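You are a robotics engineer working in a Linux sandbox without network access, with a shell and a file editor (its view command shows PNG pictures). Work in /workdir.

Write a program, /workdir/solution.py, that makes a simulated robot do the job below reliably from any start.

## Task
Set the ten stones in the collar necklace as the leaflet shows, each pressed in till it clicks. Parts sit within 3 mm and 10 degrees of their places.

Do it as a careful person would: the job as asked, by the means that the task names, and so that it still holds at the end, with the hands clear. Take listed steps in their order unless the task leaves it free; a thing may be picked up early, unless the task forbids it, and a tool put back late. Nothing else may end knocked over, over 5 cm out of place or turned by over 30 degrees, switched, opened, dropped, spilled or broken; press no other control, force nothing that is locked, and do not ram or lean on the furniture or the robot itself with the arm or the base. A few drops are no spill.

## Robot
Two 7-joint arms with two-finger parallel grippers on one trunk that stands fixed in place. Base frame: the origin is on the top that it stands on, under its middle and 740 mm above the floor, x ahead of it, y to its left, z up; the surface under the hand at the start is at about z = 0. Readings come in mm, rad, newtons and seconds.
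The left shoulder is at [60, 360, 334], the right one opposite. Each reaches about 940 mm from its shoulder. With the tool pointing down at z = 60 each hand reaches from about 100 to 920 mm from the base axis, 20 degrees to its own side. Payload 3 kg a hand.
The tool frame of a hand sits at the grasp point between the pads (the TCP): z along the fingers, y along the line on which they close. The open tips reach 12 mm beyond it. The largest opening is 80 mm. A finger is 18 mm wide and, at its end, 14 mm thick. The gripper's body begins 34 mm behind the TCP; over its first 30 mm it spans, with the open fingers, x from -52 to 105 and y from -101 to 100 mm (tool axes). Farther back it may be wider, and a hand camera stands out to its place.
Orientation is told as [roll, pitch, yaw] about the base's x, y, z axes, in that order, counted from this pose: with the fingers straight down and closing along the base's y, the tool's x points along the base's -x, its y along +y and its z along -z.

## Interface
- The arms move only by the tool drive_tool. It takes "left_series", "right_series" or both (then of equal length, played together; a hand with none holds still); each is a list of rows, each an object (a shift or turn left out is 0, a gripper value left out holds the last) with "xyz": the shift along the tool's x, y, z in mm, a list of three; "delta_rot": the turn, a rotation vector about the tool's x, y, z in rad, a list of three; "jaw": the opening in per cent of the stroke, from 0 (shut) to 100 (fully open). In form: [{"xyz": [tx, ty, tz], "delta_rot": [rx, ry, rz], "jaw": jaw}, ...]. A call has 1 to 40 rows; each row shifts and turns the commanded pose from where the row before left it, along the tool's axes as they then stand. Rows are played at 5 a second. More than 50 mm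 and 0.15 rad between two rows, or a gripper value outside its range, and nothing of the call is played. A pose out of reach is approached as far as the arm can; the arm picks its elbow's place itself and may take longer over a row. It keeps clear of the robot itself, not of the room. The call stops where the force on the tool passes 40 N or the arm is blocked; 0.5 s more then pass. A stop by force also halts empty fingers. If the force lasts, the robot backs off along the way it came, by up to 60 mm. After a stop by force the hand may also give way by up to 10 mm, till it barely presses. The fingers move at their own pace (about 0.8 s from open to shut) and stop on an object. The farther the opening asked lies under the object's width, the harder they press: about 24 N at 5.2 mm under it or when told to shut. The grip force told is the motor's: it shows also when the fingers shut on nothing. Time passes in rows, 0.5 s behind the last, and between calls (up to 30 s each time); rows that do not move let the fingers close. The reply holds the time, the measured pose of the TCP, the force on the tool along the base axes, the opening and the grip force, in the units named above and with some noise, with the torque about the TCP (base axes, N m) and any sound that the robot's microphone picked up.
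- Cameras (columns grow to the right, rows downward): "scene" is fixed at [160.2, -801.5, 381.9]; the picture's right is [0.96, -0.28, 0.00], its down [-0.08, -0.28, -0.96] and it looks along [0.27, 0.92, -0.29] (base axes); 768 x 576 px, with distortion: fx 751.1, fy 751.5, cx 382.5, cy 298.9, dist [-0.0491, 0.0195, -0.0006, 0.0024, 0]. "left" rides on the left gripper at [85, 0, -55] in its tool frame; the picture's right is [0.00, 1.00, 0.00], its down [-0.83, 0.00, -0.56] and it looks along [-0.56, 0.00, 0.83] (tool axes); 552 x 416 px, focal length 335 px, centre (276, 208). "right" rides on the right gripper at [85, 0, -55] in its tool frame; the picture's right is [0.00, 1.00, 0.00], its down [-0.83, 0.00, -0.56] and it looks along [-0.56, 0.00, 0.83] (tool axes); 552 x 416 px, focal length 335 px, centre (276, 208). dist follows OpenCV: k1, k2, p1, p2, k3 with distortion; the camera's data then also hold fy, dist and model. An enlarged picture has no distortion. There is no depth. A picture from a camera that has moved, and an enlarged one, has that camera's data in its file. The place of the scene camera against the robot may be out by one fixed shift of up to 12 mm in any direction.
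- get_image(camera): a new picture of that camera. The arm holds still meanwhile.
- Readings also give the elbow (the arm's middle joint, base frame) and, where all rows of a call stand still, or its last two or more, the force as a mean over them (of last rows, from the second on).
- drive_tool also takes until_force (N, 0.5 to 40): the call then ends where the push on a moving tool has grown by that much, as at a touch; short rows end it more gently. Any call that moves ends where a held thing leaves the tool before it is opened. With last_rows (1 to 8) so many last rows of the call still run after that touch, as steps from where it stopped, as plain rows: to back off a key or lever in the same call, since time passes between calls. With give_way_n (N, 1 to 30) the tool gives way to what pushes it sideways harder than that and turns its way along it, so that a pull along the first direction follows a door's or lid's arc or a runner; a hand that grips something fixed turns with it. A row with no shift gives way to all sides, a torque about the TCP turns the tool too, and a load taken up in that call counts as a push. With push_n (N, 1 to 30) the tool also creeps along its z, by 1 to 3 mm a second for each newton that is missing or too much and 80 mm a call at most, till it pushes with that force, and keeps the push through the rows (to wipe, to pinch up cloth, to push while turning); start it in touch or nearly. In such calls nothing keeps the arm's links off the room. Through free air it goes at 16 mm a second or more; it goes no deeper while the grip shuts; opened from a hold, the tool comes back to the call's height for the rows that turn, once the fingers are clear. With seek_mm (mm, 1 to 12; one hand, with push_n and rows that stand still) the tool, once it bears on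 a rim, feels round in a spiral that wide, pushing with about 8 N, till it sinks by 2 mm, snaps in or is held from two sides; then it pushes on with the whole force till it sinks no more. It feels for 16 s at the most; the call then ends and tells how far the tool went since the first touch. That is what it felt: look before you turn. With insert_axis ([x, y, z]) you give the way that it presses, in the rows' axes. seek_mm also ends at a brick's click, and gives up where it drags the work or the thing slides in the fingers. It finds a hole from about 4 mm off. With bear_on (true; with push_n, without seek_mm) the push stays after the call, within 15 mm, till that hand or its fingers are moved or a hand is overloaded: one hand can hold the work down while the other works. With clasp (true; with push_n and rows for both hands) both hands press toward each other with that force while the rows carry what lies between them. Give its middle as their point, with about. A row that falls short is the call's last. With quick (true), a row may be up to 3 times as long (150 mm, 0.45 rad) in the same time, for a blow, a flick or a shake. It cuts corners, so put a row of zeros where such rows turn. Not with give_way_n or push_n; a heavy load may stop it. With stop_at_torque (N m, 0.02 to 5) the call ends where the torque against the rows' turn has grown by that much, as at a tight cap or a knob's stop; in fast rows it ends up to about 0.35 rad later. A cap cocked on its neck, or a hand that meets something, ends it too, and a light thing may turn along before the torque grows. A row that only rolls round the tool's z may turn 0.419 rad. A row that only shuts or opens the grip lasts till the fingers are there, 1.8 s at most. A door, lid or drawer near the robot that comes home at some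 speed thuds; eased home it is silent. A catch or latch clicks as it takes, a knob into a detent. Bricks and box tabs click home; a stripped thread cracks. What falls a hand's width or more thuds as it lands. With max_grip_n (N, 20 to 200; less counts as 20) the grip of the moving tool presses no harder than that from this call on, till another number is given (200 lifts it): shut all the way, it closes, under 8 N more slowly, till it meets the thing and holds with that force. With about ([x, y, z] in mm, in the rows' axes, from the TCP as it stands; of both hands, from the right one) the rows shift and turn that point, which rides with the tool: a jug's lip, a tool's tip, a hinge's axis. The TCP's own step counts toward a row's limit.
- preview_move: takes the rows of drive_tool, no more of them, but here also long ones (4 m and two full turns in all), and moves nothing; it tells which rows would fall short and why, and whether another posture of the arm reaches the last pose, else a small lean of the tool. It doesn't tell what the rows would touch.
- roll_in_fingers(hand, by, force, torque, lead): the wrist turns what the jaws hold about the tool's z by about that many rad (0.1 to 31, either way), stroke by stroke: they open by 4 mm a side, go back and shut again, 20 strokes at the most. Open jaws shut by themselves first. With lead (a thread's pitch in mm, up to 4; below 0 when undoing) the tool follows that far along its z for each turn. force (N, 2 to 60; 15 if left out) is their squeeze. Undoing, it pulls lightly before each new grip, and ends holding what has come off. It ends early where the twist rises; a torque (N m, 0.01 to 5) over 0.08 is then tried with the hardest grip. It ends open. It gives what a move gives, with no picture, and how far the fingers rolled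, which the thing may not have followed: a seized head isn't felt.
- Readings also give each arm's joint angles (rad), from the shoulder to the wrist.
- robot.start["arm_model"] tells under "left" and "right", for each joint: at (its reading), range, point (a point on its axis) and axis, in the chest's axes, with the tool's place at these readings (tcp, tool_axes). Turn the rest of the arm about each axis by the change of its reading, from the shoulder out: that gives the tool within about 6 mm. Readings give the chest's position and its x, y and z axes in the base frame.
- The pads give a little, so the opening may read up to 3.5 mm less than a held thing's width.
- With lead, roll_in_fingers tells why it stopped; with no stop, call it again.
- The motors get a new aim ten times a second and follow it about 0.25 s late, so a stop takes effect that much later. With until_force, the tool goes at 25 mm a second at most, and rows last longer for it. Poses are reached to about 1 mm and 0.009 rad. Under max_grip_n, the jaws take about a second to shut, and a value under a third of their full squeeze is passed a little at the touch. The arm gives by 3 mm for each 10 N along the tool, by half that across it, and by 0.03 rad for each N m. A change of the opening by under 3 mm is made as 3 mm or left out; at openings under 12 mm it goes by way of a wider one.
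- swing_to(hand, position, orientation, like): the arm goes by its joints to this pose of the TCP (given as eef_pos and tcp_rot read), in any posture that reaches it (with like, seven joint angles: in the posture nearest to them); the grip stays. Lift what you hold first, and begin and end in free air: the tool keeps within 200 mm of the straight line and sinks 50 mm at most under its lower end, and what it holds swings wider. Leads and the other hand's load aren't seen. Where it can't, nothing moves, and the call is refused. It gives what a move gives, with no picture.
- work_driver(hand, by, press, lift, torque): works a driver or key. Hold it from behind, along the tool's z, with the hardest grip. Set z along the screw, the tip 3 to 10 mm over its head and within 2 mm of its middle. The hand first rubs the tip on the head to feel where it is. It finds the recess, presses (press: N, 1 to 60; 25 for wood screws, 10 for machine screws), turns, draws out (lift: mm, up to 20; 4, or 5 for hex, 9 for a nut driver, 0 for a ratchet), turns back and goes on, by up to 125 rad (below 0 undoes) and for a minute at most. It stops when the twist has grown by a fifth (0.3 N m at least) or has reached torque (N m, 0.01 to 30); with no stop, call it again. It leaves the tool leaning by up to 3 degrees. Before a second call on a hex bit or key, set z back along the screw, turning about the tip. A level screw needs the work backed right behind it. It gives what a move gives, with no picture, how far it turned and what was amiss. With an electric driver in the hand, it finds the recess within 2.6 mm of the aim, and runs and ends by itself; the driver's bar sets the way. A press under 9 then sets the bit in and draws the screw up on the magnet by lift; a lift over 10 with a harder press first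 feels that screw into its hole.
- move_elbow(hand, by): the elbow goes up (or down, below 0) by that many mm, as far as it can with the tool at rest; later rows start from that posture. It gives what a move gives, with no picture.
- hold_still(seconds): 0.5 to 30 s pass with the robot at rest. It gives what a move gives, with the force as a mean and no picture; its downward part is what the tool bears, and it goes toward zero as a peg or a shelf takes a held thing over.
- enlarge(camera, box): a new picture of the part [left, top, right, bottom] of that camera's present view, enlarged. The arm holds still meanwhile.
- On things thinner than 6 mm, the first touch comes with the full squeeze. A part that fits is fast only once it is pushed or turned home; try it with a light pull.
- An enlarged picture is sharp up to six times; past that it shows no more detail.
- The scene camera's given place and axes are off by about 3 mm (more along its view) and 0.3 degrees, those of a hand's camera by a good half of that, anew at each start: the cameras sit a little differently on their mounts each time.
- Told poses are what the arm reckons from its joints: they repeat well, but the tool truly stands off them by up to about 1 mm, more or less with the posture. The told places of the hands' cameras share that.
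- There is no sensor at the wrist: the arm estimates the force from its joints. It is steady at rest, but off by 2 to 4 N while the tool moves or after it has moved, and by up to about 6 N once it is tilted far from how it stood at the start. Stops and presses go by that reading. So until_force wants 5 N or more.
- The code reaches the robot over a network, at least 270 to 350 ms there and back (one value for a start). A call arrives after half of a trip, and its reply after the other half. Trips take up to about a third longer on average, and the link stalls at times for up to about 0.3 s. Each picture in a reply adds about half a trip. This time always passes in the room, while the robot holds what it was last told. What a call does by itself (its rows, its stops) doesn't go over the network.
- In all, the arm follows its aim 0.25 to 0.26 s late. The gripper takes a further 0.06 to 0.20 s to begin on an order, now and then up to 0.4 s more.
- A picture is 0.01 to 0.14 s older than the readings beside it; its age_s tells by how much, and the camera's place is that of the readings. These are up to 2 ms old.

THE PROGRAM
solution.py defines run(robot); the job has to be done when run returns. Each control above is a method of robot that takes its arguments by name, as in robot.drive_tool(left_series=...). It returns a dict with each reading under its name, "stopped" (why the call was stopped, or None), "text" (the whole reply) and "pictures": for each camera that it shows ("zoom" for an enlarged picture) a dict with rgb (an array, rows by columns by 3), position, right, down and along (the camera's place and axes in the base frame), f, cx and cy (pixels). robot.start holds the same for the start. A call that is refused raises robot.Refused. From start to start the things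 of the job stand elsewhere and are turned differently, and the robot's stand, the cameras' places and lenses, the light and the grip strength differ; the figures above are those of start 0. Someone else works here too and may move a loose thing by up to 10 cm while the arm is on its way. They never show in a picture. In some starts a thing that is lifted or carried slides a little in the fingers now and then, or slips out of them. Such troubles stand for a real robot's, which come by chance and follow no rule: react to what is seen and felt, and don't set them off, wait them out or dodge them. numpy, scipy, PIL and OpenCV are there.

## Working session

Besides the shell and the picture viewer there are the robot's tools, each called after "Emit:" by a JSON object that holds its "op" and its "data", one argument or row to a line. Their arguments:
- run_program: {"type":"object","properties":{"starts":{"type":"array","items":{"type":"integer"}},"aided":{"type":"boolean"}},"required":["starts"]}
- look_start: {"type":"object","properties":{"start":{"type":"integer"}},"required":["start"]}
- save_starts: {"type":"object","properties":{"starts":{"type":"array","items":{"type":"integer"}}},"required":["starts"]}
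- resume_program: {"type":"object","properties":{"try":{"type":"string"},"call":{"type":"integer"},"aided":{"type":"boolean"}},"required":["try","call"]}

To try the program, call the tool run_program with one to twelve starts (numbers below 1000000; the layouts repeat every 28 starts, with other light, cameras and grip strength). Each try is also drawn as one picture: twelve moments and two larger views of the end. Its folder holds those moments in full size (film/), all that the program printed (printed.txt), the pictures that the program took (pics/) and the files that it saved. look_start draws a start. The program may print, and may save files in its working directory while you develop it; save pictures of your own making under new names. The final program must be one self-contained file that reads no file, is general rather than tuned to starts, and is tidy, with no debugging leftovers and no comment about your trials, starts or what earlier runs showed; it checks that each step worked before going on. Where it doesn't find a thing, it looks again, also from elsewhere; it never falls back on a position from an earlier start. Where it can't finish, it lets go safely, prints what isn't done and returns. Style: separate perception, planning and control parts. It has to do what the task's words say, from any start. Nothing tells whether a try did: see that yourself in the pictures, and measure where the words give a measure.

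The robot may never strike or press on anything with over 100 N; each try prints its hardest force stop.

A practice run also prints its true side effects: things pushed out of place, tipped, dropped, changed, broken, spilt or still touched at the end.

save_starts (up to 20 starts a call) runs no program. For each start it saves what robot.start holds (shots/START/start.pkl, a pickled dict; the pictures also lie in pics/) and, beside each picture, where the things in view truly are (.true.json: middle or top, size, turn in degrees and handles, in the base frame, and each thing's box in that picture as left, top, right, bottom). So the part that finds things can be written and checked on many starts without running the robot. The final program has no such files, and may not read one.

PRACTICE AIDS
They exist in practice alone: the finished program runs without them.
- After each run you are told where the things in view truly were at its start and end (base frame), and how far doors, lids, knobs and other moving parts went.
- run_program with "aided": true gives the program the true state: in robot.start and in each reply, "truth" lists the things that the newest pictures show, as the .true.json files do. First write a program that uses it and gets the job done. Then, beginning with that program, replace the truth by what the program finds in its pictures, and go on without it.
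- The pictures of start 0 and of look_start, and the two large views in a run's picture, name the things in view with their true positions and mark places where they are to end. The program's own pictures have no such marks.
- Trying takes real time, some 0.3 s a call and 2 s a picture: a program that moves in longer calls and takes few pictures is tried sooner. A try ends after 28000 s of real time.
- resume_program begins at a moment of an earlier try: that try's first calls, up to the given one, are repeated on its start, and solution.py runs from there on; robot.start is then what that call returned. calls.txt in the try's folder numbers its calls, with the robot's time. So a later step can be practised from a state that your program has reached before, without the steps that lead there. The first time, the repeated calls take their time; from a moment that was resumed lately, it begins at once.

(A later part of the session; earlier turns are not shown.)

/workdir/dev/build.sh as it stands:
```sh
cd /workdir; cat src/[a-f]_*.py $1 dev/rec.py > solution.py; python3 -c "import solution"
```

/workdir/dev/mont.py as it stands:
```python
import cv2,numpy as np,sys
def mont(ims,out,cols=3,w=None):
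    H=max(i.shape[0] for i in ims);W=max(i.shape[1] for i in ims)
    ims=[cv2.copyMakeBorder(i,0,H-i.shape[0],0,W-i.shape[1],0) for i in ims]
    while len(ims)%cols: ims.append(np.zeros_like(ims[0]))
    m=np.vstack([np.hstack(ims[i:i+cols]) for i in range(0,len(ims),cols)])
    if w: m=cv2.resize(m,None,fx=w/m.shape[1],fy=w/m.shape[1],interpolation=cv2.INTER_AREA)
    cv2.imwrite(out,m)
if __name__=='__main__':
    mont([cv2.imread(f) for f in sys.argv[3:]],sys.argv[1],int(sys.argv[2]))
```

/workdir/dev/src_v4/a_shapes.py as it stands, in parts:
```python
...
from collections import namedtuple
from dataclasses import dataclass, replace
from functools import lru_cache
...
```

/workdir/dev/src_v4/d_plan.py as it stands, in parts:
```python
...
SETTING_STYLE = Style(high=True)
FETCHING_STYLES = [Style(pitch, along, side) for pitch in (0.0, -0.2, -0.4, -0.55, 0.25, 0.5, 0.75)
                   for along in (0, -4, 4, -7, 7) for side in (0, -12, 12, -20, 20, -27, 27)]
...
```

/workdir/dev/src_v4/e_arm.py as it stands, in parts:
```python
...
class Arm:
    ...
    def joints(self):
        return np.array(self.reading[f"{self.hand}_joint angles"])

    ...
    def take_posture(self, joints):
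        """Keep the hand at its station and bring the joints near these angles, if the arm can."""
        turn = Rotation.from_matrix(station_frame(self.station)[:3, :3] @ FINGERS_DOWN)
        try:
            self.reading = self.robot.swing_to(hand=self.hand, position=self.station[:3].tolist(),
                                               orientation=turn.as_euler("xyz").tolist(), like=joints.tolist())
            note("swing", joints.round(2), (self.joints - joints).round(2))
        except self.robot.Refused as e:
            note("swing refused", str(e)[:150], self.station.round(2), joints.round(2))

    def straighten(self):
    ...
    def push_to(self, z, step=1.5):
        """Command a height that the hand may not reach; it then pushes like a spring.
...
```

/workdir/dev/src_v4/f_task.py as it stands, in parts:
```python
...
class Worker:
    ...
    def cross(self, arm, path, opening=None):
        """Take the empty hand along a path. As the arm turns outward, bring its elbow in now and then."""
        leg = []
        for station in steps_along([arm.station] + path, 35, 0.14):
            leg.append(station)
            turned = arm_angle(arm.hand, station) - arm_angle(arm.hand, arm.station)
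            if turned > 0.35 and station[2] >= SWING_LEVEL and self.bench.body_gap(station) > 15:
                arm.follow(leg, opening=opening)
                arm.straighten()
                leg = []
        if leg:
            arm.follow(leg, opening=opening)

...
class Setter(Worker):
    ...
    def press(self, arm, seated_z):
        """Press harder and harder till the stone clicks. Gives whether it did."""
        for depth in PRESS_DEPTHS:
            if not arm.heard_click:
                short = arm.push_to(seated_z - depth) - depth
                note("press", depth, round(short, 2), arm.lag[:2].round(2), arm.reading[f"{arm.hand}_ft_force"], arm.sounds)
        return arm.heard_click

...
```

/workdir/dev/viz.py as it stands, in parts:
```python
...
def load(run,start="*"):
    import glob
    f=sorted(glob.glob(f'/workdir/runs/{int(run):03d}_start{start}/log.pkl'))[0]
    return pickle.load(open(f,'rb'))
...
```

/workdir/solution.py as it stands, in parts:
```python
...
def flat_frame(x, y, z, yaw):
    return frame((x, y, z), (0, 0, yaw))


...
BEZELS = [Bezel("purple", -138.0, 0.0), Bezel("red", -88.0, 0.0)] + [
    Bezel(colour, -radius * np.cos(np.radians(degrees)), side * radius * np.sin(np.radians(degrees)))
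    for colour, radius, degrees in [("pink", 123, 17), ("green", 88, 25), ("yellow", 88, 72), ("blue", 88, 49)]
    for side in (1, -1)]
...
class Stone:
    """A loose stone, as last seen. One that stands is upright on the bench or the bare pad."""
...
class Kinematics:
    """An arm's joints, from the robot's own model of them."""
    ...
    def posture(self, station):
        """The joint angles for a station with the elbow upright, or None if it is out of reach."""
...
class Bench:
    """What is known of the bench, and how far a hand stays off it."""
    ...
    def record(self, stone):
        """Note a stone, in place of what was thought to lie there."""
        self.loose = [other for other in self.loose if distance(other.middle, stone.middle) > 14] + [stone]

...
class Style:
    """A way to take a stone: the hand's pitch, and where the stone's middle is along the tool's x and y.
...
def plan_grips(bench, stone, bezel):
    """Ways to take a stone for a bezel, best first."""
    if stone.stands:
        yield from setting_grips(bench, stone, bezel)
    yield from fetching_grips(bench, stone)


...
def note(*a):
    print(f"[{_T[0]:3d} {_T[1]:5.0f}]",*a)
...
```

```bash
cd /workdir; grep -n "fallen blue" runs/027_start3/printed.txt | tail -5; grep -n "collar \[" runs/027_start3/printed.txt | head -2
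cat > dev/o22.py <<'EOF'
from viz import *
from solution import *
import time
S.note=lambda *a: None
st=pickle.load(open('/workdir/shots/3/start.pkl','rb'))
K={h:S.Kinematics(st,h) for h in S.SIDES}
L=pickle.load(open('/workdir/runs/027_start3/log.pkl','rb'))
c=[c for c in L['calls'] if c['fn']=='measure_fallen' and c['out'] is not None and c['args'][0]=='blue']
pose=c[-1]['out'];print(pose.round(2))
for pitches in [(0.0, -0.2, -0.4, -0.55, 0.25, 0.5, 0.75),(0.0, -0.15,-0.3, -0.42, -0.55, 0.25, 0.5, 0.75),(0.0, -0.2,-0.3, -0.4, -0.55, 0.25, 0.5, 0.75)]:
    S.FETCHING_STYLES=[Style(p,a,s) for p in pitches for a in (0,-4,4,-7,7) for s in (0,-12,12,-20,20,-27,27)]
    b=Bench(flat_frame(395,-40,0,0),flat_frame(542,14,0,np.radians(-2)));b.filled=BEZELS[:9]
    s=Stone('blue',pose,False);b.record(s);t=time.time()
    g=[g for g in plan_grips(b,s,BEZELS[9]) if K[g.hand].posture(g.station) is not None]
    print(pitches,len(g),round(time.time()-t),[(x.hand,x.style,x.station.round(1),round(x.cost)) for x in g[:2]])
EOF
cd dev; python3 o22.py
```

```text
469:[854  1436] fallen blue 3 [531.8  31.    8.6] tilt 90.0 0.81
491:[891  1509] fallen blue 3 [531.8  31.2   8.9] tilt 90.0 0.81
510:[912  1546] fallen blue 3 [531.8  31.2   8.7] tilt 90.0 0.86
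1:[  8    16] collar [396. -36.] 0.0 leaflet [542.  14.] -2.0
108:[201   304] hover collar [-0.07 -0.07 -0.02] 0.64
[[  0.01   0.04  -1.   539.74]
 [  0.23   0.97   0.04  30.84]
 [  0.97  -0.23  -0.     8.75]
 [  0.     0.     0.     1.  ]]
(0.0, -0.2, -0.4, -0.55, 0.25, 0.5, 0.75) 0 7 []
(0.0, -0.15, -0.3, -0.42, -0.55, 0.25, 0.5, 0.75) 6 7 [('left', Style(pitch=-0.3, along=-4, side=27, high=False), array([526. ,   4.4,  15.6,  -0. ,  -0.3,  -0. ]), 13), ('right', Style(pitch=-0.3, along=-4, side=27, high=False), array([526. ,   4.4,  15.6,  -0. ,  -0.3,  -0. ]), 14)]
(0.0, -0.2, -0.3, -0.4, -0.55, 0.25, 0.5, 0.75) 6 7 [('left', Style(pitch=-0.3, along=-4, side=27, high=False), array([526. ,   4.4,  15.6,  -0. ,  -0.3,  -0. ]), 13), ('right', Style(pitch=-0.3, along=-4, side=27, high=False), array([526. ,   4.4,  15.6,  -0. ,  -0.3,  -0. ]), 14)]
```

```bash
cd /workdir; python3 - <<'EOF'
import re
def sub(f,a,b):
    s=open(f).read();assert s.count(a)==1,(f,a,s.count(a));open(f,'w').write(s.replace(a,b))
sub('src/d_plan.py','for pitch in (0.0, -0.2, -0.4, -0.55, 0.25, 0.5, 0.75)','for pitch in (0.0, -0.2, -0.3, -0.4, -0.55, 0.25, 0.5, 0.75)')
sub('src/f_task.py','if turned > 0.35 and','if turned > 0.3 and')
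sub('src/e_arm.py','''        try:
            self.reading = self.robot.swing_to(''','''        with suppress(self.robot.Refused):
            self.reading = self.robot.swing_to(''')
sub('src/e_arm.py','''        except self.robot.Refused as e:
            note("swing refused", str(e)[:150], self.station.round(2), joints.round(2))
''','')
sub('src/a_shapes.py','from dataclasses import','from contextlib import suppress\nfrom dataclasses import')
sub('src/f_task.py','''                short = arm.push_to(seated_z - depth) - depth
                note("press", depth, round(short, 2),''','''                arm.push_to(seated_z - depth)
                note("press", depth, round(arm.pose[2, 3] - seated_z, 2),''')
EOF
cat > dev/final.sh <<'EOF'
cd /workdir; cat src/[a-f]_*.py | grep -v '^ *note(' > solution.py; python3 -c "import solution"
EOF
sh dev/final.sh; grep -n "note\b" solution.py | head -20; awk 'length>120' solution.py | wc -l; wc -l solution.py; python3 -m pyflakes solution.py 2>&1 | head; (cd dev; timeout 550 python3 o11.py | tail -16)
```

```text
1635:        """Look at a place from several sides, and note the stone that lies there, however it does."""
1801:        """Put down what a hand still holds; note where it was if the stone has slipped out."""
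0
1990 solution.py
python3.13: No module named pyflakes
8 edge left blue stone [ 33. 129.   8.] 91 89 3.4
17 plate right yellow stone [-97. -23.  31.] 91 150 8.7
43 edge right pink stone [  28. -130.    8.] 91 135 3.4
94 plate left green stone [-107.   16.   31.] 91 127 8.9
137 plate right yellow stone [-113.  -10.   31.] 91 53 9.7
144 plate left green stone [-109.   15.   31.] 0 119 8.3
184 plate left green stone [-106.  -16.   31.] 91 -118 9.7
244 plate left green stone [-114.   15.   31.] 0 18 7.5
299 edge right blue stone [  42. -131.    8.] 91 -79 3.1
307 plate right yellow stone [-88.  20.  33.] 126 -25 9.8
336 edge left yellow stone [ 29. 127.   8.] 0 138 3.5
357 edge right yellow stone [  42. -130.    8.] 91 -84 3.0
358 edge left blue stone [  43. -129.    8.] 91 -74 3.2
13 of 400 284.13351702690125 [ 0.895  5.735 14.874 21.834 34.613]
```

```bash
cd /workdir; cat > dev/lint.py <<'EOF'
import ast,collections,re
src=open('/workdir/solution.py').read();t=ast.parse(src)
loads=collections.Counter()
for n in ast.walk(t):
    if isinstance(n,ast.Name) and isinstance(n.ctx,ast.Load): loads[n.id]+=1
    if isinstance(n,ast.Attribute) and isinstance(n.ctx,ast.Load): loads[n.attr]+=1
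for n in ast.walk(t):
    if isinstance(n,(ast.FunctionDef,ast.ClassDef)) and not loads[n.name] and not n.name.startswith('__'): print('unused def',n.name)
    if isinstance(n,(ast.Import,ast.ImportFrom)):
        for a in n.names:
            if not loads[a.asname or a.name]: print('unused import',a.name)
    if isinstance(n,ast.Attribute) and isinstance(n.ctx,ast.Store) and not loads[n.attr]: print('unused attr',n.attr)
for n in t.body:
    if isinstance(n,ast.Assign):
        for x in ast.walk(n):
            if isinstance(x,ast.Name) and isinstance(x.ctx,ast.Store) and not loads[x.id]: print('unused global',x.id)
for f in ast.walk(t):
    if isinstance(f,ast.FunctionDef):
        l={x.id for x in ast.walk(f) if isinstance(x,ast.Name) and isinstance(x.ctx,ast.Load)}
        for x in ast.walk(f):
            if isinstance(x,ast.Name) and isinstance(x.ctx,ast.Store) and x.id not in l and x.id!='_': print('unused local',f.name,x.id)
            if isinstance(x,ast.arg) and x.arg not in l and x.arg not in('self','_'): print('unused arg',f.name,x.arg)
import builtins
defined=set(dir(builtins))
for n in ast.walk(t):
    if isinstance(n,ast.Name) and isinstance(n.ctx,ast.Store): defined.add(n.id)
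    if isinstance(n,(ast.FunctionDef,ast.ClassDef)): defined.add(n.name)
    if isinstance(n,ast.arg): defined.add(n.arg)
    if isinstance(n,ast.ExceptHandler) and n.name: defined.add(n.name)
    if isinstance(n,(ast.Import,ast.ImportFrom)): defined|={a.asname or a.name for a in n.names}
print('undefined',{n.id for n in ast.walk(t) if isinstance(n,ast.Name)}-defined)
print('open(' in src, [l for l in src.splitlines() if 'print(' in l])
EOF
python3 dev/lint.py; md5sum solution.py
```

```text
unused def run
undefined set()
False ['                    print(f"{bezel}: pressed hard and sitting level, but no click was heard")', '                print(f"{bezel}: {trouble}")', '                print(f"{bezel}: {trouble}")', '        print(f"The job is broken off: {trouble}")', '            print(f"The {arm.hand} hand is not withdrawn: {trouble}")', '    print("Not set: " + ", ".join(map(str, missing)) if missing else "All ten stones are set.")']
a28d4d685bd30caa57ee397a7b2142d3  solution.py
```

Emit:
{"op": "run_program", "data": {
  "starts": [104,105,106,107,108,109,110,111,112,113],
  "aided": false
}}

```text
start 104: the program ran to its end; ended at 482 s after 399 calls; force stops 0; side effects: none; picture: runs/028_start104/film.png
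truly, at the start (base frame, mm): oval stone middle [319.0, -182.0, 8.0], turned -49.0 degrees; pear stone middle [396.0, 158.0, 8.0], turned -172.0 degrees; square stone middle [272.0, 191.0, 8.0], turned -157.0 degrees; round stone middle [187.0, -11.0, 8.0], turned -8.0 degrees; round stone middle [301.0, 302.0, 8.0], turned -78.0 degrees; round stone middle [517.0, -105.0, 8.0], turned 130.0 degrees; square stone middle [408.0, -334.0, 8.0], turned 174.0 degrees; round stone middle [278.0, 136.0, 8.0], turned 43.0 degrees; round stone middle [304.0, -302.0, 8.0], turned 74.0 degrees; round stone middle [519.0, 125.0, 8.0], turned 77.0 degrees; leaflet middle [659.0, -96.0, 133.0], turned -92.0 degrees; sealed paste carton middle [690.0, 360.0, 45.0], turned -86.0 degrees
truly, at the end (base frame, mm): oval stone middle [307.0, -40.0, 31.0], turned -89.0 degrees; pear stone middle [261.0, -40.0, 31.0], turned -90.0 degrees; square stone middle [315.0, -3.0, 31.0], turned -180.0 degrees; round stone middle [337.0, -106.0, 31.0], turned 60.0 degrees; round stone middle [368.0, 44.0, 31.0], turned -150.0 degrees; round stone middle [277.0, -4.0, 31.0], turned 150.0 degrees; square stone middle [315.0, -77.0, 31.0], turned -90.0 degrees; round stone middle [337.0, 26.0, 31.0], turned 120.0 degrees; round stone middle [368.0, -124.0, 31.0], turned 151.0 degrees; round stone middle [277.0, -76.0, 31.0], turned 60.0 degrees; sealed paste carton middle [690.0, 360.0, 45.0], turned -86.0 degrees; leaflet middle [659.0, -96.0, 133.0], turned -92.0 degrees
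All ten stones are set.

start 105: the program ran to its end; ended at 563 s after 438 calls; force stops 0; side effects: none; picture: runs/028_start105/film.png
truly, at the start (base frame, mm): oval stone middle [428.0, -192.0, 8.0], turned 136.0 degrees; pear stone middle [154.0, 249.0, 8.0], turned 86.0 degrees; square stone middle [362.0, 214.0, 8.0], turned -21.0 degrees; round stone middle [327.0, -123.0, 8.0], turned -179.0 degrees; round stone middle [424.0, 237.0, 8.0], turned 98.0 degrees; round stone middle [253.0, -131.0, 8.0], turned -5.0 degrees; square stone middle [323.0, -177.0, 8.0], turned -52.0 degrees; round stone middle [243.0, 218.0, 8.0], turned -165.0 degrees; round stone middle [203.0, -215.0, 8.0], turned -134.0 degrees; round stone middle [363.0, 273.0, 8.0], turned 46.0 degrees; leaflet middle [652.0, -16.0, 133.0], turned -86.0 degrees; sealed paste carton middle [690.0, 460.0, 45.0], turned -86.0 degrees
truly, at the end (base frame, mm): oval stone middle [307.0, 60.0, 31.0], turned 90.0 degrees; pear stone middle [261.0, 60.0, 31.0], turned -90.0 degrees; square stone middle [315.0, 97.0, 31.0], turned -91.0 degrees; round stone middle [337.0, -6.0, 31.0], turned 120.0 degrees; round stone middle [368.0, 144.0, 31.0], turned 120.0 degrees; round stone middle [277.0, 24.0, 31.0], turned -30.0 degrees; square stone middle [315.0, 23.0, 31.0], turned 0.0 degrees; round stone middle [337.0, 126.0, 31.0], turned 120.0 degrees; round stone middle [368.0, -24.0, 31.0], turned -59.0 degrees; round stone middle [277.0, 96.0, 31.0], turned 90.0 degrees; sealed paste carton middle [690.0, 460.0, 45.0], turned -86.0 degrees
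All ten stones are set.

start 106: the program ran to its end; ended at 570 s after 471 calls; force stops 0; side effects: none; picture: runs/028_start106/film.png
truly, at the start (base frame, mm): oval stone middle [336.0, -229.0, 8.0], turned -6.0 degrees; pear stone middle [384.0, 223.0, 8.0], turned -12.0 degrees; square stone middle [180.0, 37.0, 8.0], turned -25.0 degrees; round stone middle [161.0, -194.0, 8.0], turned 34.0 degrees; round stone middle [527.0, 202.0, 8.0], turned 74.0 degrees; round stone middle [522.0, -27.0, 8.0], turned -10.0 degrees; square stone middle [157.0, -42.0, 8.0], turned -147.0 degrees; round stone middle [116.0, 208.0, 8.0], turned -84.0 degrees; round stone middle [367.0, -95.0, 8.0], turned 92.0 degrees; round stone middle [455.0, 213.0, 8.0], turned 40.0 degrees; leaflet middle [652.0, -6.0, 133.0], turned -90.0 degrees; sealed paste carton middle [690.0, 460.0, 45.0], turned -86.0 degrees; end loop middle [425.0, -556.0, 16.0], turned -90.0 degrees; faceted bead middle [355.0, -550.0, 8.0], turned 90.0 degrees
truly, at the end (base frame, mm): oval stone middle [307.0, 60.0, 31.0], turned -90.0 degrees; pear stone middle [261.0, 60.0, 31.0], turned -90.0 degrees; square stone middle [315.0, 97.0, 31.0], turned -180.0 degrees; round stone middle [337.0, -6.0, 31.0], turned 120.0 degrees; round stone middle [368.0, 144.0, 31.0], turned 60.0 degrees; round stone middle [277.0, 24.0, 31.0], turned 0.0 degrees; square stone middle [315.0, 23.0, 31.0], turned -90.0 degrees; round stone middle [337.0, 126.0, 31.0], turned -150.0 degrees; round stone middle [368.0, -24.0, 31.0], turned 59.0 degrees; round stone middle [277.0, 96.0, 31.0], turned 90.0 degrees; sealed paste carton middle [690.0, 460.0, 45.0], turned -86.0 degrees
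left green stone: the left hand stopped in row 17 (left hand): the held thing left the tool; the commanded pose is now the measured one
All ten stones are set.

start 107: the program ran to its end; ended at 484 s after 387 calls; force stops 0; side effects: none; picture: runs/028_start107/film.png
truly, at the start (base frame, mm): oval stone middle [274.0, -210.0, 8.0], turned 149.0 degrees; pear stone middle [446.0, 147.0, 8.0], turned 88.0 degrees; square stone middle [402.0, 138.0, 8.0], turned 172.0 degrees; round stone middle [202.0, -278.0, 8.0], turned -35.0 degrees; round stone middle [243.0, 317.0, 8.0], turned -138.0 degrees; round stone middle [289.0, -282.0, 8.0], turned 144.0 degrees; square stone middle [369.0, -272.0, 8.0], turned 98.0 degrees; round stone middle [493.0, 284.0, 8.0], turned -104.0 degrees; round stone middle [468.0, -275.0, 8.0], turned -176.0 degrees; round stone middle [353.0, 203.0, 8.0], turned -131.0 degrees; leaflet middle [622.0, 31.0, 133.0], turned -97.0 degrees; sealed paste carton middle [690.0, 360.0, 45.0], turned -86.0 degrees
truly, at the end (base frame, mm): oval stone middle [307.0, -40.0, 31.0], turned -90.0 degrees; pear stone middle [261.0, -40.0, 31.0], turned -90.0 degrees; square stone middle [315.0, -3.0, 31.0], turned -90.0 degrees; round stone middle [337.0, -106.0, 31.0], turned 60.0 degrees; round stone middle [368.0, 44.0, 31.0], turned 119.0 degrees; round stone middle [277.0, -76.0, 31.0], turned -151.0 degrees; square stone middle [315.0, -77.0, 31.0], turned -179.0 degrees; round stone middle [337.0, 26.0, 31.0], turned -90.0 degrees; round stone middle [368.0, -124.0, 31.0], turned -151.0 degrees; round stone middle [277.0, -4.0, 31.0], turned -120.0 degrees; sealed paste carton middle [690.0, 360.0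, 45.0], turned -86.0 degrees
middle purple stone: the stone is no longer where it was
All ten stones are set.

start 108: the program ran to its end; ended at 561 s after 476 calls; force stops 0; side effects: none; picture: runs/028_start108/film.png
truly, at the start (base frame, mm): oval stone middle [304.0, -204.0, 8.0], turned -127.0 degrees; pear stone middle [113.0, 202.0, 8.0], turned -174.0 degrees; square stone middle [142.0, 77.0, 8.0], turned 177.0 degrees; round stone middle [332.0, -144.0, 8.0], turned -12.0 degrees; round stone middle [435.0, 270.0, 8.0], turned 177.0 degrees; round stone middle [96.0, 67.0, 8.0], turned 42.0 degrees; square stone middle [445.0, 101.0, 8.0], turned -85.0 degrees; round stone middle [124.0, 155.0, 8.0], turned 160.0 degrees; round stone middle [227.0, -130.0, 8.0], turned -37.0 degrees; round stone middle [262.0, 286.0, 8.0], turned -46.0 degrees; sealed paste carton middle [640.0, 460.0, 45.0], turned -86.0 degrees; leaflet middle [587.0, 23.0, 133.0], turned -85.0 degrees
truly, at the end (base frame, mm): oval stone middle [257.0, 60.0, 31.0], turned -90.0 degrees; pear stone middle [211.0, 60.0, 31.0], turned -90.0 degrees; square stone middle [265.0, 97.0, 31.0], turned 89.0 degrees; round stone middle [287.0, -6.0, 31.0], turned -90.0 degrees; round stone middle [318.0, 144.0, 31.0], turned 150.0 degrees; round stone middle [227.0, 96.0, 31.0], turned 0.0 degrees; square stone middle [265.0, 23.0, 31.0], turned -90.0 degrees; round stone middle [287.0, 126.0, 31.0], turned 90.0 degrees; round stone middle [318.0, -24.0, 31.0], turned 31.0 degrees; round stone middle [227.0, 24.0, 31.0], turned -120.0 degrees; sealed paste carton middle [640.0, 460.0, 45.0], turned -86.0 degrees
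All ten stones are set.

start 109: the program ran to its end; ended at 607 s after 473 calls; force stops 1, the hardest at 40 N; side effects: none; picture: runs/028_start109/film.png
truly, at the start (base frame, mm): oval stone middle [491.0, -53.0, 8.0], turned -99.0 degrees; pear stone middle [531.0, 118.0, 8.0], turned 165.0 degrees; square stone middle [348.0, 379.0, 8.0], turned -46.0 degrees; round stone middle [369.0, -126.0, 8.0], turned -133.0 degrees; round stone middle [523.0, 292.0, 8.0], turned 142.0 degrees; square stone middle [158.0, 48.0, 8.0], turned -12.0 degrees; round stone middle [348.0, 297.0, 8.0], turned 68.0 degrees; round stone middle [406.0, -76.0, 8.0], turned 120.0 degrees; round stone middle [225.0, 256.0, 8.0], turned -96.0 degrees; leaflet middle [663.0, 114.0, 133.0], turned -89.0 degrees; sealed paste carton middle [690.0, 510.0, 45.0], turned -86.0 degrees
truly, at the end (base frame, mm): oval stone middle [307.0, 110.0, 31.0], turned -90.0 degrees; pear stone middle [261.0, 110.0, 31.0], turned -90.0 degrees; square stone middle [315.0, 73.0, 31.0], turned -180.0 degrees; round stone middle [337.0, 44.0, 31.0], turned 149.0 degrees; round stone middle [368.0, 194.0, 31.0], turned 119.0 degrees; round stone middle [277.0, 74.0, 31.0], turned -90.0 degrees; square stone middle [315.0, 147.0, 31.0], turned 0.0 degrees; round stone middle [337.0, 177.0, 31.0], turned 120.0 degrees; round stone middle [368.0, 26.0, 31.0], turned 120.0 degrees; round stone middle [277.0, 146.0, 31.0], turned 180.0 degrees; sealed paste carton middle [690.0, 510.0, 45.0], turned -86.0 degrees; leaflet middle [663.0, 114.0, 133.0], turned -89.0 degrees
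right pink stone: the right hand stopped in row 6 (right hand): the held thing left the tool; the commanded pose is now the measured one
right yellow stone: the right hand stopped in row 3 (right hand): the held thing left the tool; the commanded pose is now the measured one
All ten stones are set.

start 110: the program ran to its end; ended at 487 s after 405 calls; force stops 0; side effects: none; picture: runs/028_start110/film.png
truly, at the start (base frame, mm): oval stone middle [287.0, -220.0, 8.0], turned -42.0 degrees; pear stone middle [158.0, 97.0, 8.0], turned 143.0 degrees; square stone middle [324.0, -106.0, 8.0], turned -95.0 degrees; round stone middle [380.0, -123.0, 8.0], turned -9.0 degrees; round stone middle [305.0, 246.0, 8.0], turned 164.0 degrees; round stone middle [300.0, -175.0, 8.0], turned 23.0 degrees; square stone middle [353.0, -229.0, 8.0], turned 94.0 degrees; round stone middle [181.0, 148.0, 8.0], turned -14.0 degrees; round stone middle [172.0, 53.0, 8.0], turned -130.0 degrees; round stone middle [379.0, 225.0, 8.0], turned -56.0 degrees; leaflet middle [623.0, -9.0, 133.0], turned -96.0 degrees; sealed paste carton middle [690.0, 460.0, 45.0], turned -86.0 degrees; end loop middle [425.0, -556.0, 16.0], turned -90.0 degrees; faceted bead middle [355.0, -550.0, 8.0], turned 90.0 degrees; flat bead middle [300.0, -520.0, 5.0], turned 90.0 degrees
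truly, at the end (base frame, mm): oval stone middle [307.0, 60.0, 31.0], turned 90.0 degrees; pear stone middle [261.0, 60.0, 31.0], turned -90.0 degrees; square stone middle [315.0, 97.0, 31.0], turned -90.0 degrees; round stone middle [337.0, -6.0, 31.0], turned -90.0 degrees; round stone middle [368.0, 144.0, 31.0], turned 90.0 degrees; round stone middle [277.0, 24.0, 31.0], turned -1.0 degrees; square stone middle [315.0, 23.0, 31.0], turned 1.0 degrees; round stone middle [337.0, 127.0, 31.0], turned -90.0 degrees; round stone middle [368.0, -24.0, 31.0], turned -59.0 degrees; round stone middle [277.0, 96.0, 31.0], turned -30.0 degrees
right pink stone: the stone is no longer where it was
All ten stones are set.

start 111: the program ran to its end; ended at 559 s after 449 calls; force stops 0; side effects: none; picture: runs/028_start111/film.png
truly, at the start (base frame, mm): oval stone middle [297.0, -245.0, 8.0], turned 24.0 degrees; pear stone middle [257.0, 281.0, 8.0], turned -90.0 degrees; square stone middle [209.0, 141.0, 8.0], turned 137.0 degrees; round stone middle [206.0, -247.0, 8.0], turned 147.0 degrees; round stone middle [322.0, 259.0, 8.0], turned 49.0 degrees; round stone middle [518.0, -173.0, 8.0], turned 78.0 degrees; square stone middle [366.0, -238.0, 8.0], turned -19.0 degrees; round stone middle [400.0, 111.0, 8.0], turned -80.0 degrees; round stone middle [374.0, -313.0, 8.0], turned -139.0 degrees; round stone middle [358.0, 179.0, 8.0], turned -25.0 degrees; leaflet middle [652.0, -24.0, 133.0], turned -87.0 degrees; sealed paste carton middle [690.0, 360.0, 45.0], turned -86.0 degrees; end loop middle [425.0, -656.0, 16.0], turned -90.0 degrees; faceted bead middle [355.0, -650.0, 8.0], turned 90.0 degrees
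truly, at the end (base frame, mm): oval stone middle [307.0, -40.0, 31.0], turned 90.0 degrees; pear stone middle [261.0, -40.0, 31.0], turned -90.0 degrees; square stone middle [315.0, -3.0, 31.0], turned -179.0 degrees; round stone middle [337.0, -106.0, 31.0], turned -120.0 degrees; round stone middle [368.0, 44.0, 31.0], turned 0.0 degrees; round stone middle [277.0, -76.0, 31.0], turned 90.0 degrees; square stone middle [315.0, -77.0, 31.0], turned 180.0 degrees; round stone middle [337.0, 26.0, 31.0], turned 0.0 degrees; round stone middle [368.0, -124.0, 31.0], turned -150.0 degrees; round stone middle [277.0, -4.0, 31.0], turned -30.0 degrees; sealed paste carton middle [690.0, 360.0, 45.0], turned -86.0 degrees
left pink stone: the left hand stopped in row 11 (left hand): the held thing left the tool; the commanded pose is now the measured one
left green stone: the right hand stopped in row 3 (right hand): the held thing left the tool; the commanded pose is now the measured one
right green stone: the right hand stopped in row 11 (right hand): the held thing left the tool; the commanded pose is now the measured one
left blue stone: the left hand stopped in row 5 (left hand): the force on the tool changed by as much as was asked; the commanded pose now lies on the row's line, as far along as the tool got
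All ten stones are set.

start 112: the program ran to its end; ended at 636 s after 504 calls; force stops 0; side effects: none; picture: runs/028_start112/film.png
truly, at the start (base frame, mm): oval stone middle [232.0, -175.0, 8.0], turned -131.0 degrees; pear stone middle [327.0, 254.0, 8.0], turned 114.0 degrees; square stone middle [197.0, 40.0, 8.0], turned 173.0 degrees; round stone middle [503.0, 161.0, 8.0], turned -19.0 degrees; round stone middle [466.0, 245.0, 8.0], turned -84.0 degrees; round stone middle [245.0, -216.0, 8.0], turned -178.0 degrees; square stone middle [166.0, 107.0, 8.0], turned 79.0 degrees; round stone middle [496.0, 307.0, 8.0], turned -97.0 degrees; round stone middle [365.0, -145.0, 8.0], turned -90.0 degrees; round stone middle [397.0, 269.0, 8.0], turned 171.0 degrees; leaflet middle [645.0, 24.0, 133.0], turned -85.0 degrees; sealed paste carton middle [690.0, 460.0, 45.0], turned -86.0 degrees
truly, at the end (base frame, mm): oval stone middle [307.0, 60.0, 31.0], turned -91.0 degrees; pear stone middle [261.0, 60.0, 31.0], turned -90.0 degrees; square stone middle [315.0, 97.0, 31.0], turned 0.0 degrees; round stone middle [337.0, 126.0, 31.0], turned 1.0 degrees; round stone middle [368.0, 144.0, 31.0], turned -120.0 degrees; round stone middle [277.0, 24.0, 31.0], turned -120.0 degrees; square stone middle [315.0, 23.0, 31.0], turned 90.0 degrees; round stone middle [337.0, -6.0, 31.0], turned -120.0 degrees; round stone middle [368.0, -24.0, 31.0], turned -120.0 degrees; round stone middle [277.0, 96.0, 31.0], turned 180.0 degrees; sealed paste carton middle [690.0, 460.0, 45.0], turned -86.0 degrees
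left green stone: the stone has shifted in the fingers
right green stone: the stone is no longer where it was
right yellow stone: the right hand stopped in row 3 (right hand): the held thing left the tool; the commanded pose is now the measured one
All ten stones are set.

start 113: the program ran to its end; ended at 573 s after 445 calls; force stops 0; side effects: none; picture: runs/028_start113/film.png
truly, at the start (base frame, mm): oval stone middle [357.0, -139.0, 8.0], turned -62.0 degrees; pear stone middle [367.0, 230.0, 8.0], turned -81.0 degrees; square stone middle [160.0, 37.0, 8.0], turned 39.0 degrees; round stone middle [322.0, -208.0, 8.0], turned -167.0 degrees; round stone middle [424.0, 237.0, 8.0], turned 83.0 degrees; round stone middle [202.0, 2.0, 8.0], turned 162.0 degrees; square stone middle [267.0, -352.0, 8.0], turned -177.0 degrees; round stone middle [164.0, 267.0, 8.0], turned 173.0 degrees; round stone middle [256.0, -151.0, 8.0], turned 66.0 degrees; round stone middle [390.0, 142.0, 8.0], turned 169.0 degrees; leaflet middle [611.0, 10.0, 133.0], turned -90.0 degrees; sealed paste carton middle [690.0, 410.0, 45.0], turned -86.0 degrees
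truly, at the end (base frame, mm): oval stone middle [307.0, 10.0, 31.0], turned -89.0 degrees; round stone middle [337.0, -56.0, 31.0], turned 150.0 degrees; round stone middle [368.0, 94.0, 31.0], turned 90.0 degrees; square stone middle [315.0, -27.0, 31.0], turned -180.0 degrees; round stone middle [368.0, -74.0, 31.0], turned 120.0 degrees; round stone middle [277.0, -26.0, 31.0], turned -120.0 degrees; sealed paste carton middle [690.0, 410.0, 45.0], turned -86.0 degrees
All ten stones are set.
```

View /workdir/runs/028_start113/film.png

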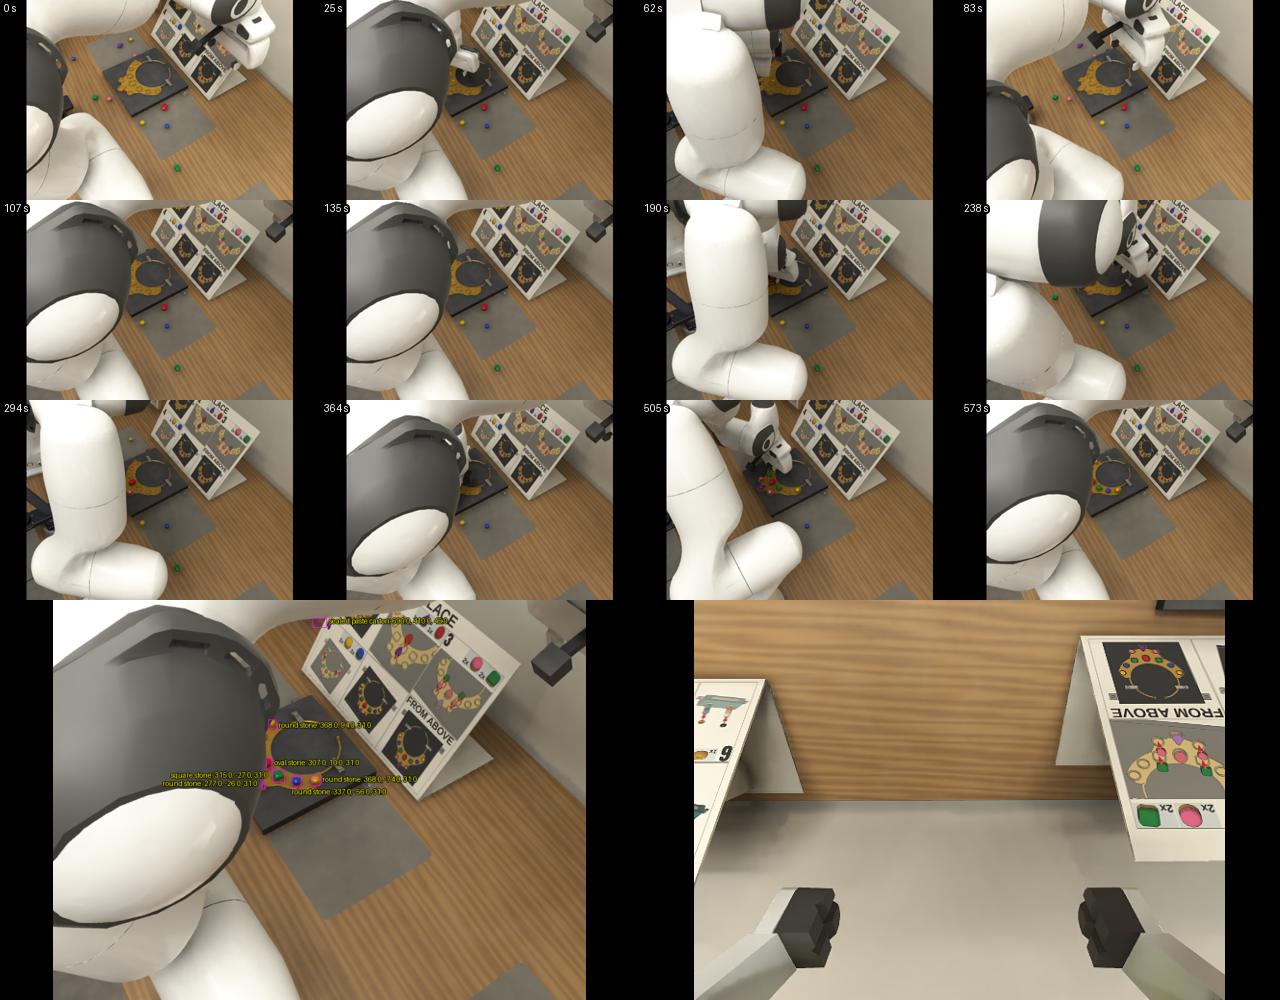

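```bash
cd /workdir; ls runs/028_start109 runs/028_start109/film; ls runs/028_start109/pics | wc -l; head -c 1200 runs/028_start109/calls.txt; echo; grep -n -i "stop" runs/028_start109/calls.txt | cut -c1-260 | head; df -h /workdir | tail -1
```

```text
runs/028_start109:
calls.txt
film
film.png
pics
printed.txt
solution.py

runs/028_start109/film:
00_0s.png
01_24s.png
02_60s.png
03_82s.png
04_106s.png
05_149s.png
06_185s.png
07_256s.png
08_323s.png
09_402s.png
10_553s.png
11_607s.png
282
1 1.9 s drive_tool
2 5.6 s drive_tool
3 8.2 s drive_tool
4 8.6 s get_image
5 11.4 s drive_tool
6 14.2 s drive_tool
7 14.5 s get_image
8 17.4 s drive_tool
9 20.4 s preview_move
10 24.1 s drive_tool
11 24.4 s get_image
12 25.0 s enlarge
13 25.5 s enlarge
14 26.1 s enlarge
15 27.4 s drive_tool
16 28.9 s swing_to
17 30.4 s swing_to
18 31.9 s swing_to
19 32.2 s preview_move
20 34.3 s drive_tool
21 34.6 s get_image
22 35.1 s enlarge
23 35.6 s enlarge
24 36.1 s enlarge
25 36.6 s preview_move
26 39.1 s drive_tool
27 39.5 s get_image
28 40.0 s enlarge
29 40.5 s enlarge
30 41.0 s enlarge
31 42.0 s preview_move
32 43.8 s drive_tool
33 45.3 s swing_to
34 47.5 s drive_tool
35 48.8 s drive_tool
36 49.1 s preview_move
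37 53.7 s drive_tool
38 54.1 s get_image
39 54.6 s enlarge
40 55.1 s enlarge
41 55.6 s enlarge
42 56.8 s drive_tool
43 58.2 s swing_to
44 59.6 s swing_to
45 59.9 s preview_move
46 61.9 s drive_tool
47 62.3 s get_image
48 62.8 s enlarge
49 63.2 s enlarge
50 63.9 s enlarge
51 64.4 s preview_move
52 65.9 s drive_tool
53 66.2 s get_image
54 66.8 s enlarge
55 67.3 s enlarge
56 67.9 s enlarge
57 68.4 s preview_move
58 70.9 s drive_tool
59 71.2 s get_image
60 71.7 s enlarge
61 72.3 s enlar
/dev/vda        252G  7.4G   74G  10% /
```

```bash
cd /workdir; ls runs/028_start113/pics | tail -6; cat > dev/last.py <<'EOF'
import sys,glob,cv2,numpy as np
rows=[]
for d in sys.argv[1:]:
    f=sorted(glob.glob(d+'/pics/*.png'))[-10:]
    row=np.hstack([cv2.resize(cv2.imread(x),(160,120),interpolation=cv2.INTER_AREA) for x in f])
    cv2.putText(row,d.split('/')[-1],(2,12),0,0.45,(255,255,255),1);rows.append(row)
cv2.imwrite('/workdir/dev/a.png',np.vstack(rows))
EOF
python3 dev/last.py runs/028_start*; grep -v -e 's drive_tool$' -e 's enlarge$' -e 's get_image$' -e 's preview_move$' -e 's swing_to$' runs/028_start109/calls.txt | cut -c1-250 | head -20
```

```text
481_zoom.json
481_zoom.png
482_zoom.json
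482_zoom.png
483_zoom.json
483_zoom.png
```

View /workdir/dev/a.png

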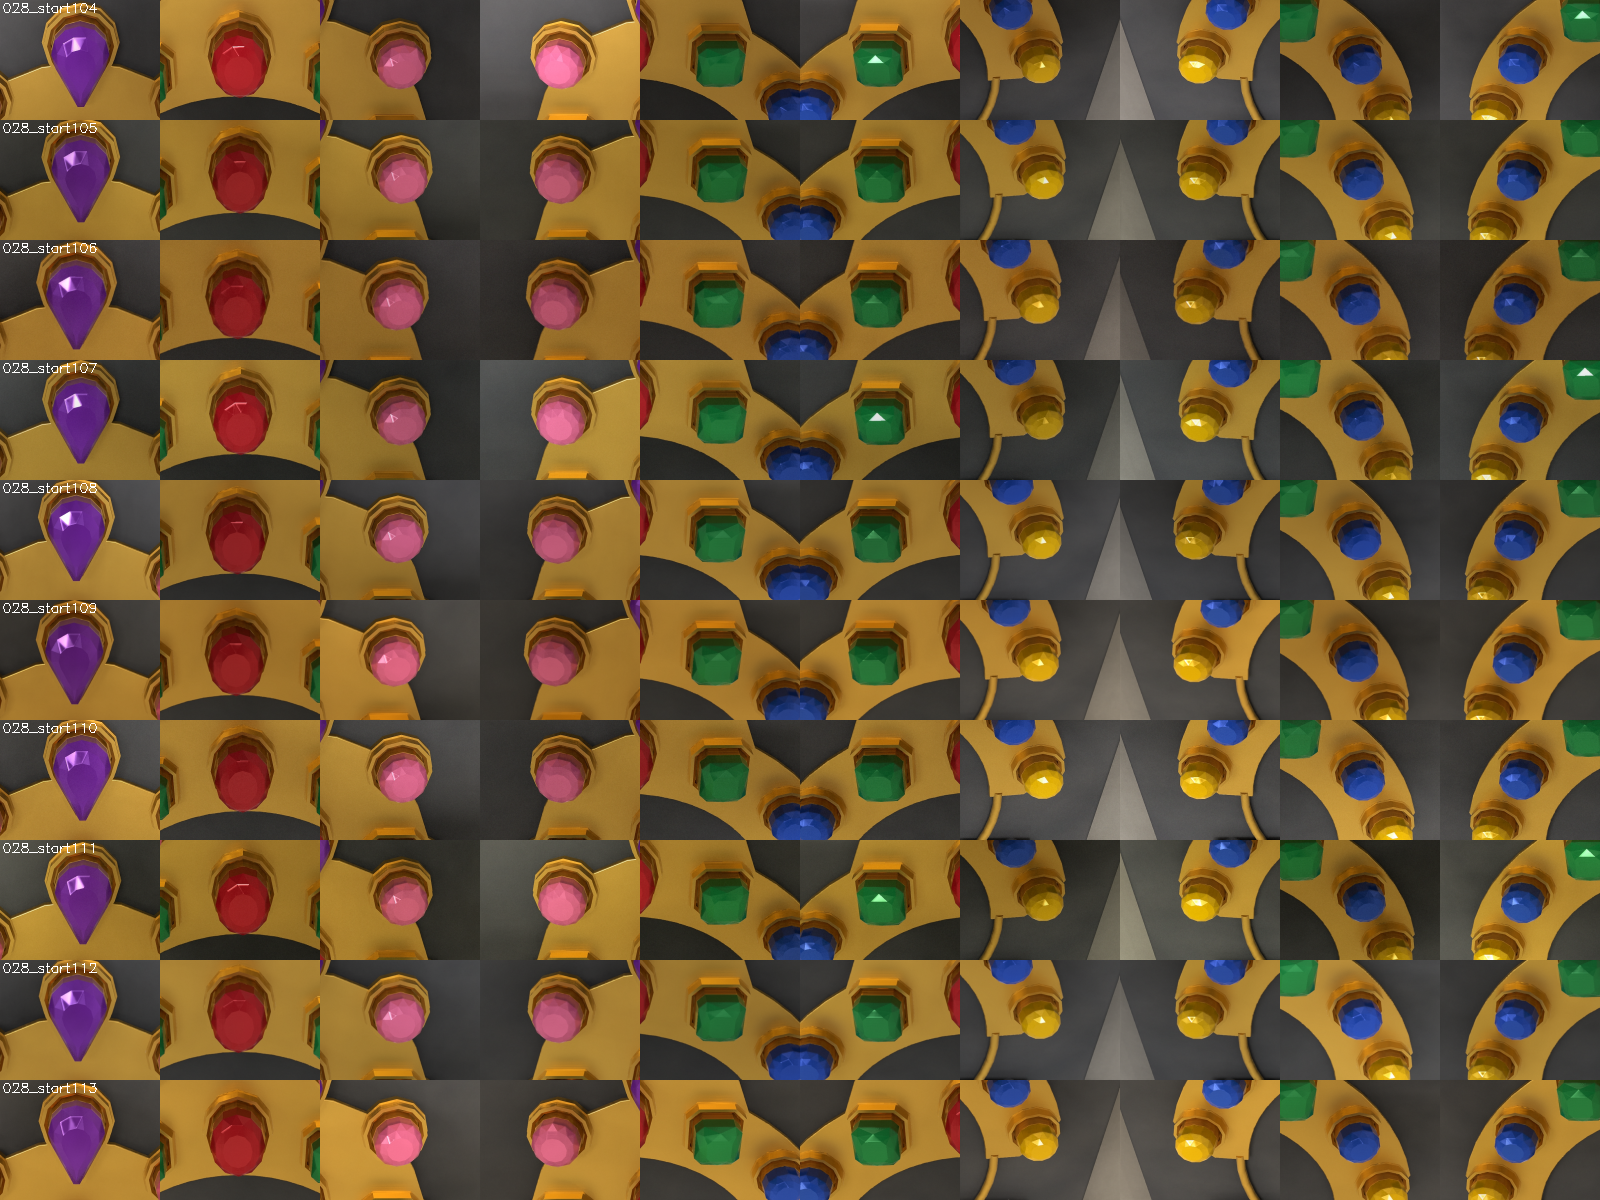

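```bash
cd /workdir; cp solution.py dev/sol_028.py; sh dev/build.sh; md5sum solution.py dev/sol_028.py
```

```text
3316470ab5b053f438fed3bd877f50da  solution.py
a28d4d685bd30caa57ee397a7b2142d3  dev/sol_028.py
```

Emit:
{"op": "run_program", "data": {
  "starts": [109,111],
  "aided": false
}}

```text
start 109: the program ran to its end; ended at 532 s after 426 calls; force stops 0; side effects: none; picture: runs/029_start109/film.png
truly, at the start (base frame, mm): oval stone middle [491.0, -53.0, 8.0], turned -99.0 degrees; pear stone middle [531.0, 118.0, 8.0], turned 165.0 degrees; square stone middle [348.0, 379.0, 8.0], turned -46.0 degrees; round stone middle [369.0, -126.0, 8.0], turned -133.0 degrees; round stone middle [523.0, 292.0, 8.0], turned 142.0 degrees; square stone middle [158.0, 48.0, 8.0], turned -12.0 degrees; round stone middle [348.0, 297.0, 8.0], turned 68.0 degrees; round stone middle [406.0, -76.0, 8.0], turned 120.0 degrees; round stone middle [225.0, 256.0, 8.0], turned -96.0 degrees; leaflet middle [663.0, 114.0, 133.0], turned -89.0 degrees; sealed paste carton middle [690.0, 510.0, 45.0], turned -86.0 degrees
truly, at the end (base frame, mm): oval stone middle [307.0, 110.0, 31.0], turned -88.0 degrees; pear stone middle [261.0, 110.0, 31.0], turned -90.0 degrees; square stone middle [315.0, 73.0, 31.0], turned -180.0 degrees; round stone middle [337.0, 44.0, 31.0], turned 150.0 degrees; round stone middle [368.0, 194.0, 31.0], turned 118.0 degrees; round stone middle [277.0, 74.0, 31.0], turned -90.0 degrees; square stone middle [315.0, 147.0, 31.0], turned 0.0 degrees; round stone middle [337.0, 177.0, 31.0], turned 120.0 degrees; round stone middle [368.0, 26.0, 31.0], turned 90.0 degrees; round stone middle [277.0, 146.0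, 31.0], turned -180.0 degrees; sealed paste carton middle [690.0, 510.0, 45.0], turned -86.0 degrees; leaflet middle [663.0, 114.0, 133.0], turned -89.0 degrees
##############################################################################################################################################################################################################################################################################################################################################################################################################################################################################################################################################################################################################################################################################################################################################################################################################################################################################################################################################################################################################################################################################################################################################################################################################################################################################################################################################################################################################################################################################################################################################################################################################################################################################################################################################################################################################################################################################################################################################################################################################################################################################################################################################################################################################################################################################################################################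###################################################################################################################################################################################################################################################### real 371 cpu 9

start 111: the program ran to its end; ended at 495 s after 403 calls; force stops 0; side effects: none; picture: runs/029_start111/film.png
truly, at the start (base frame, mm): oval stone middle [297.0, -245.0, 8.0], turned 24.0 degrees; pear stone middle [257.0, 281.0, 8.0], turned -90.0 degrees; square stone middle [209.0, 141.0, 8.0], turned 137.0 degrees; round stone middle [206.0, -247.0, 8.0], turned 147.0 degrees; round stone middle [322.0, 259.0, 8.0], turned 49.0 degrees; round stone middle [518.0, -173.0, 8.0], turned 78.0 degrees; square stone middle [366.0, -238.0, 8.0], turned -19.0 degrees; round stone middle [400.0, 111.0, 8.0], turned -80.0 degrees; round stone middle [374.0, -313.0, 8.0], turned -139.0 degrees; round stone middle [358.0, 179.0, 8.0], turned -25.0 degrees; leaflet middle [652.0, -24.0, 133.0], turned -87.0 degrees; sealed paste carton middle [690.0, 360.0, 45.0], turned -86.0 degrees; end loop middle [425.0, -656.0, 16.0], turned -90.0 degrees; faceted bead middle [355.0, -650.0, 8.0], turned 90.0 degrees
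truly, at the end (base frame, mm): oval stone middle [307.0, -40.0, 31.0], turned 90.0 degrees; pear stone middle [261.0, -40.0, 31.0], turned -90.0 degrees; square stone middle [315.0, -3.0, 31.0], turned 90.0 degrees; round stone middle [337.0, -106.0, 31.0], turned -121.0 degrees; round stone middle [368.0, 44.0, 31.0], turned 1.0 degrees; round stone middle [277.0, -76.0, 31.0], turned 90.0 degrees; square stone middle [315.0, -77.0, 31.0], turned -90.0 degrees; round stone middle [337.0, 26.0, 31.0], turned -30.0 degrees; round stone middle [368.0, -124.0, 31.0], turned -150.0 degrees; round stone middle [277.0, -4.0, 31.0], turned 30.0 degrees; sealed paste carton middle [690.0, 360.0, 45.0], turned -86.0 degrees
######################################################################################################################################################################################################################################################################################################################################################################################################################################################################################################################################################################################################################################################################################################################################################################################################################################################################################################################################################################################################################################################################################################################################################################################################################################################################################################################################################################################################################################################################################################################################################################################################################################################################################################################################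############################################################################################################################################################################################################################################################################################################################################################################################################################################################################################################################################################################################################################################################################################################################################################################################################################################## real 346 cpu 9
```

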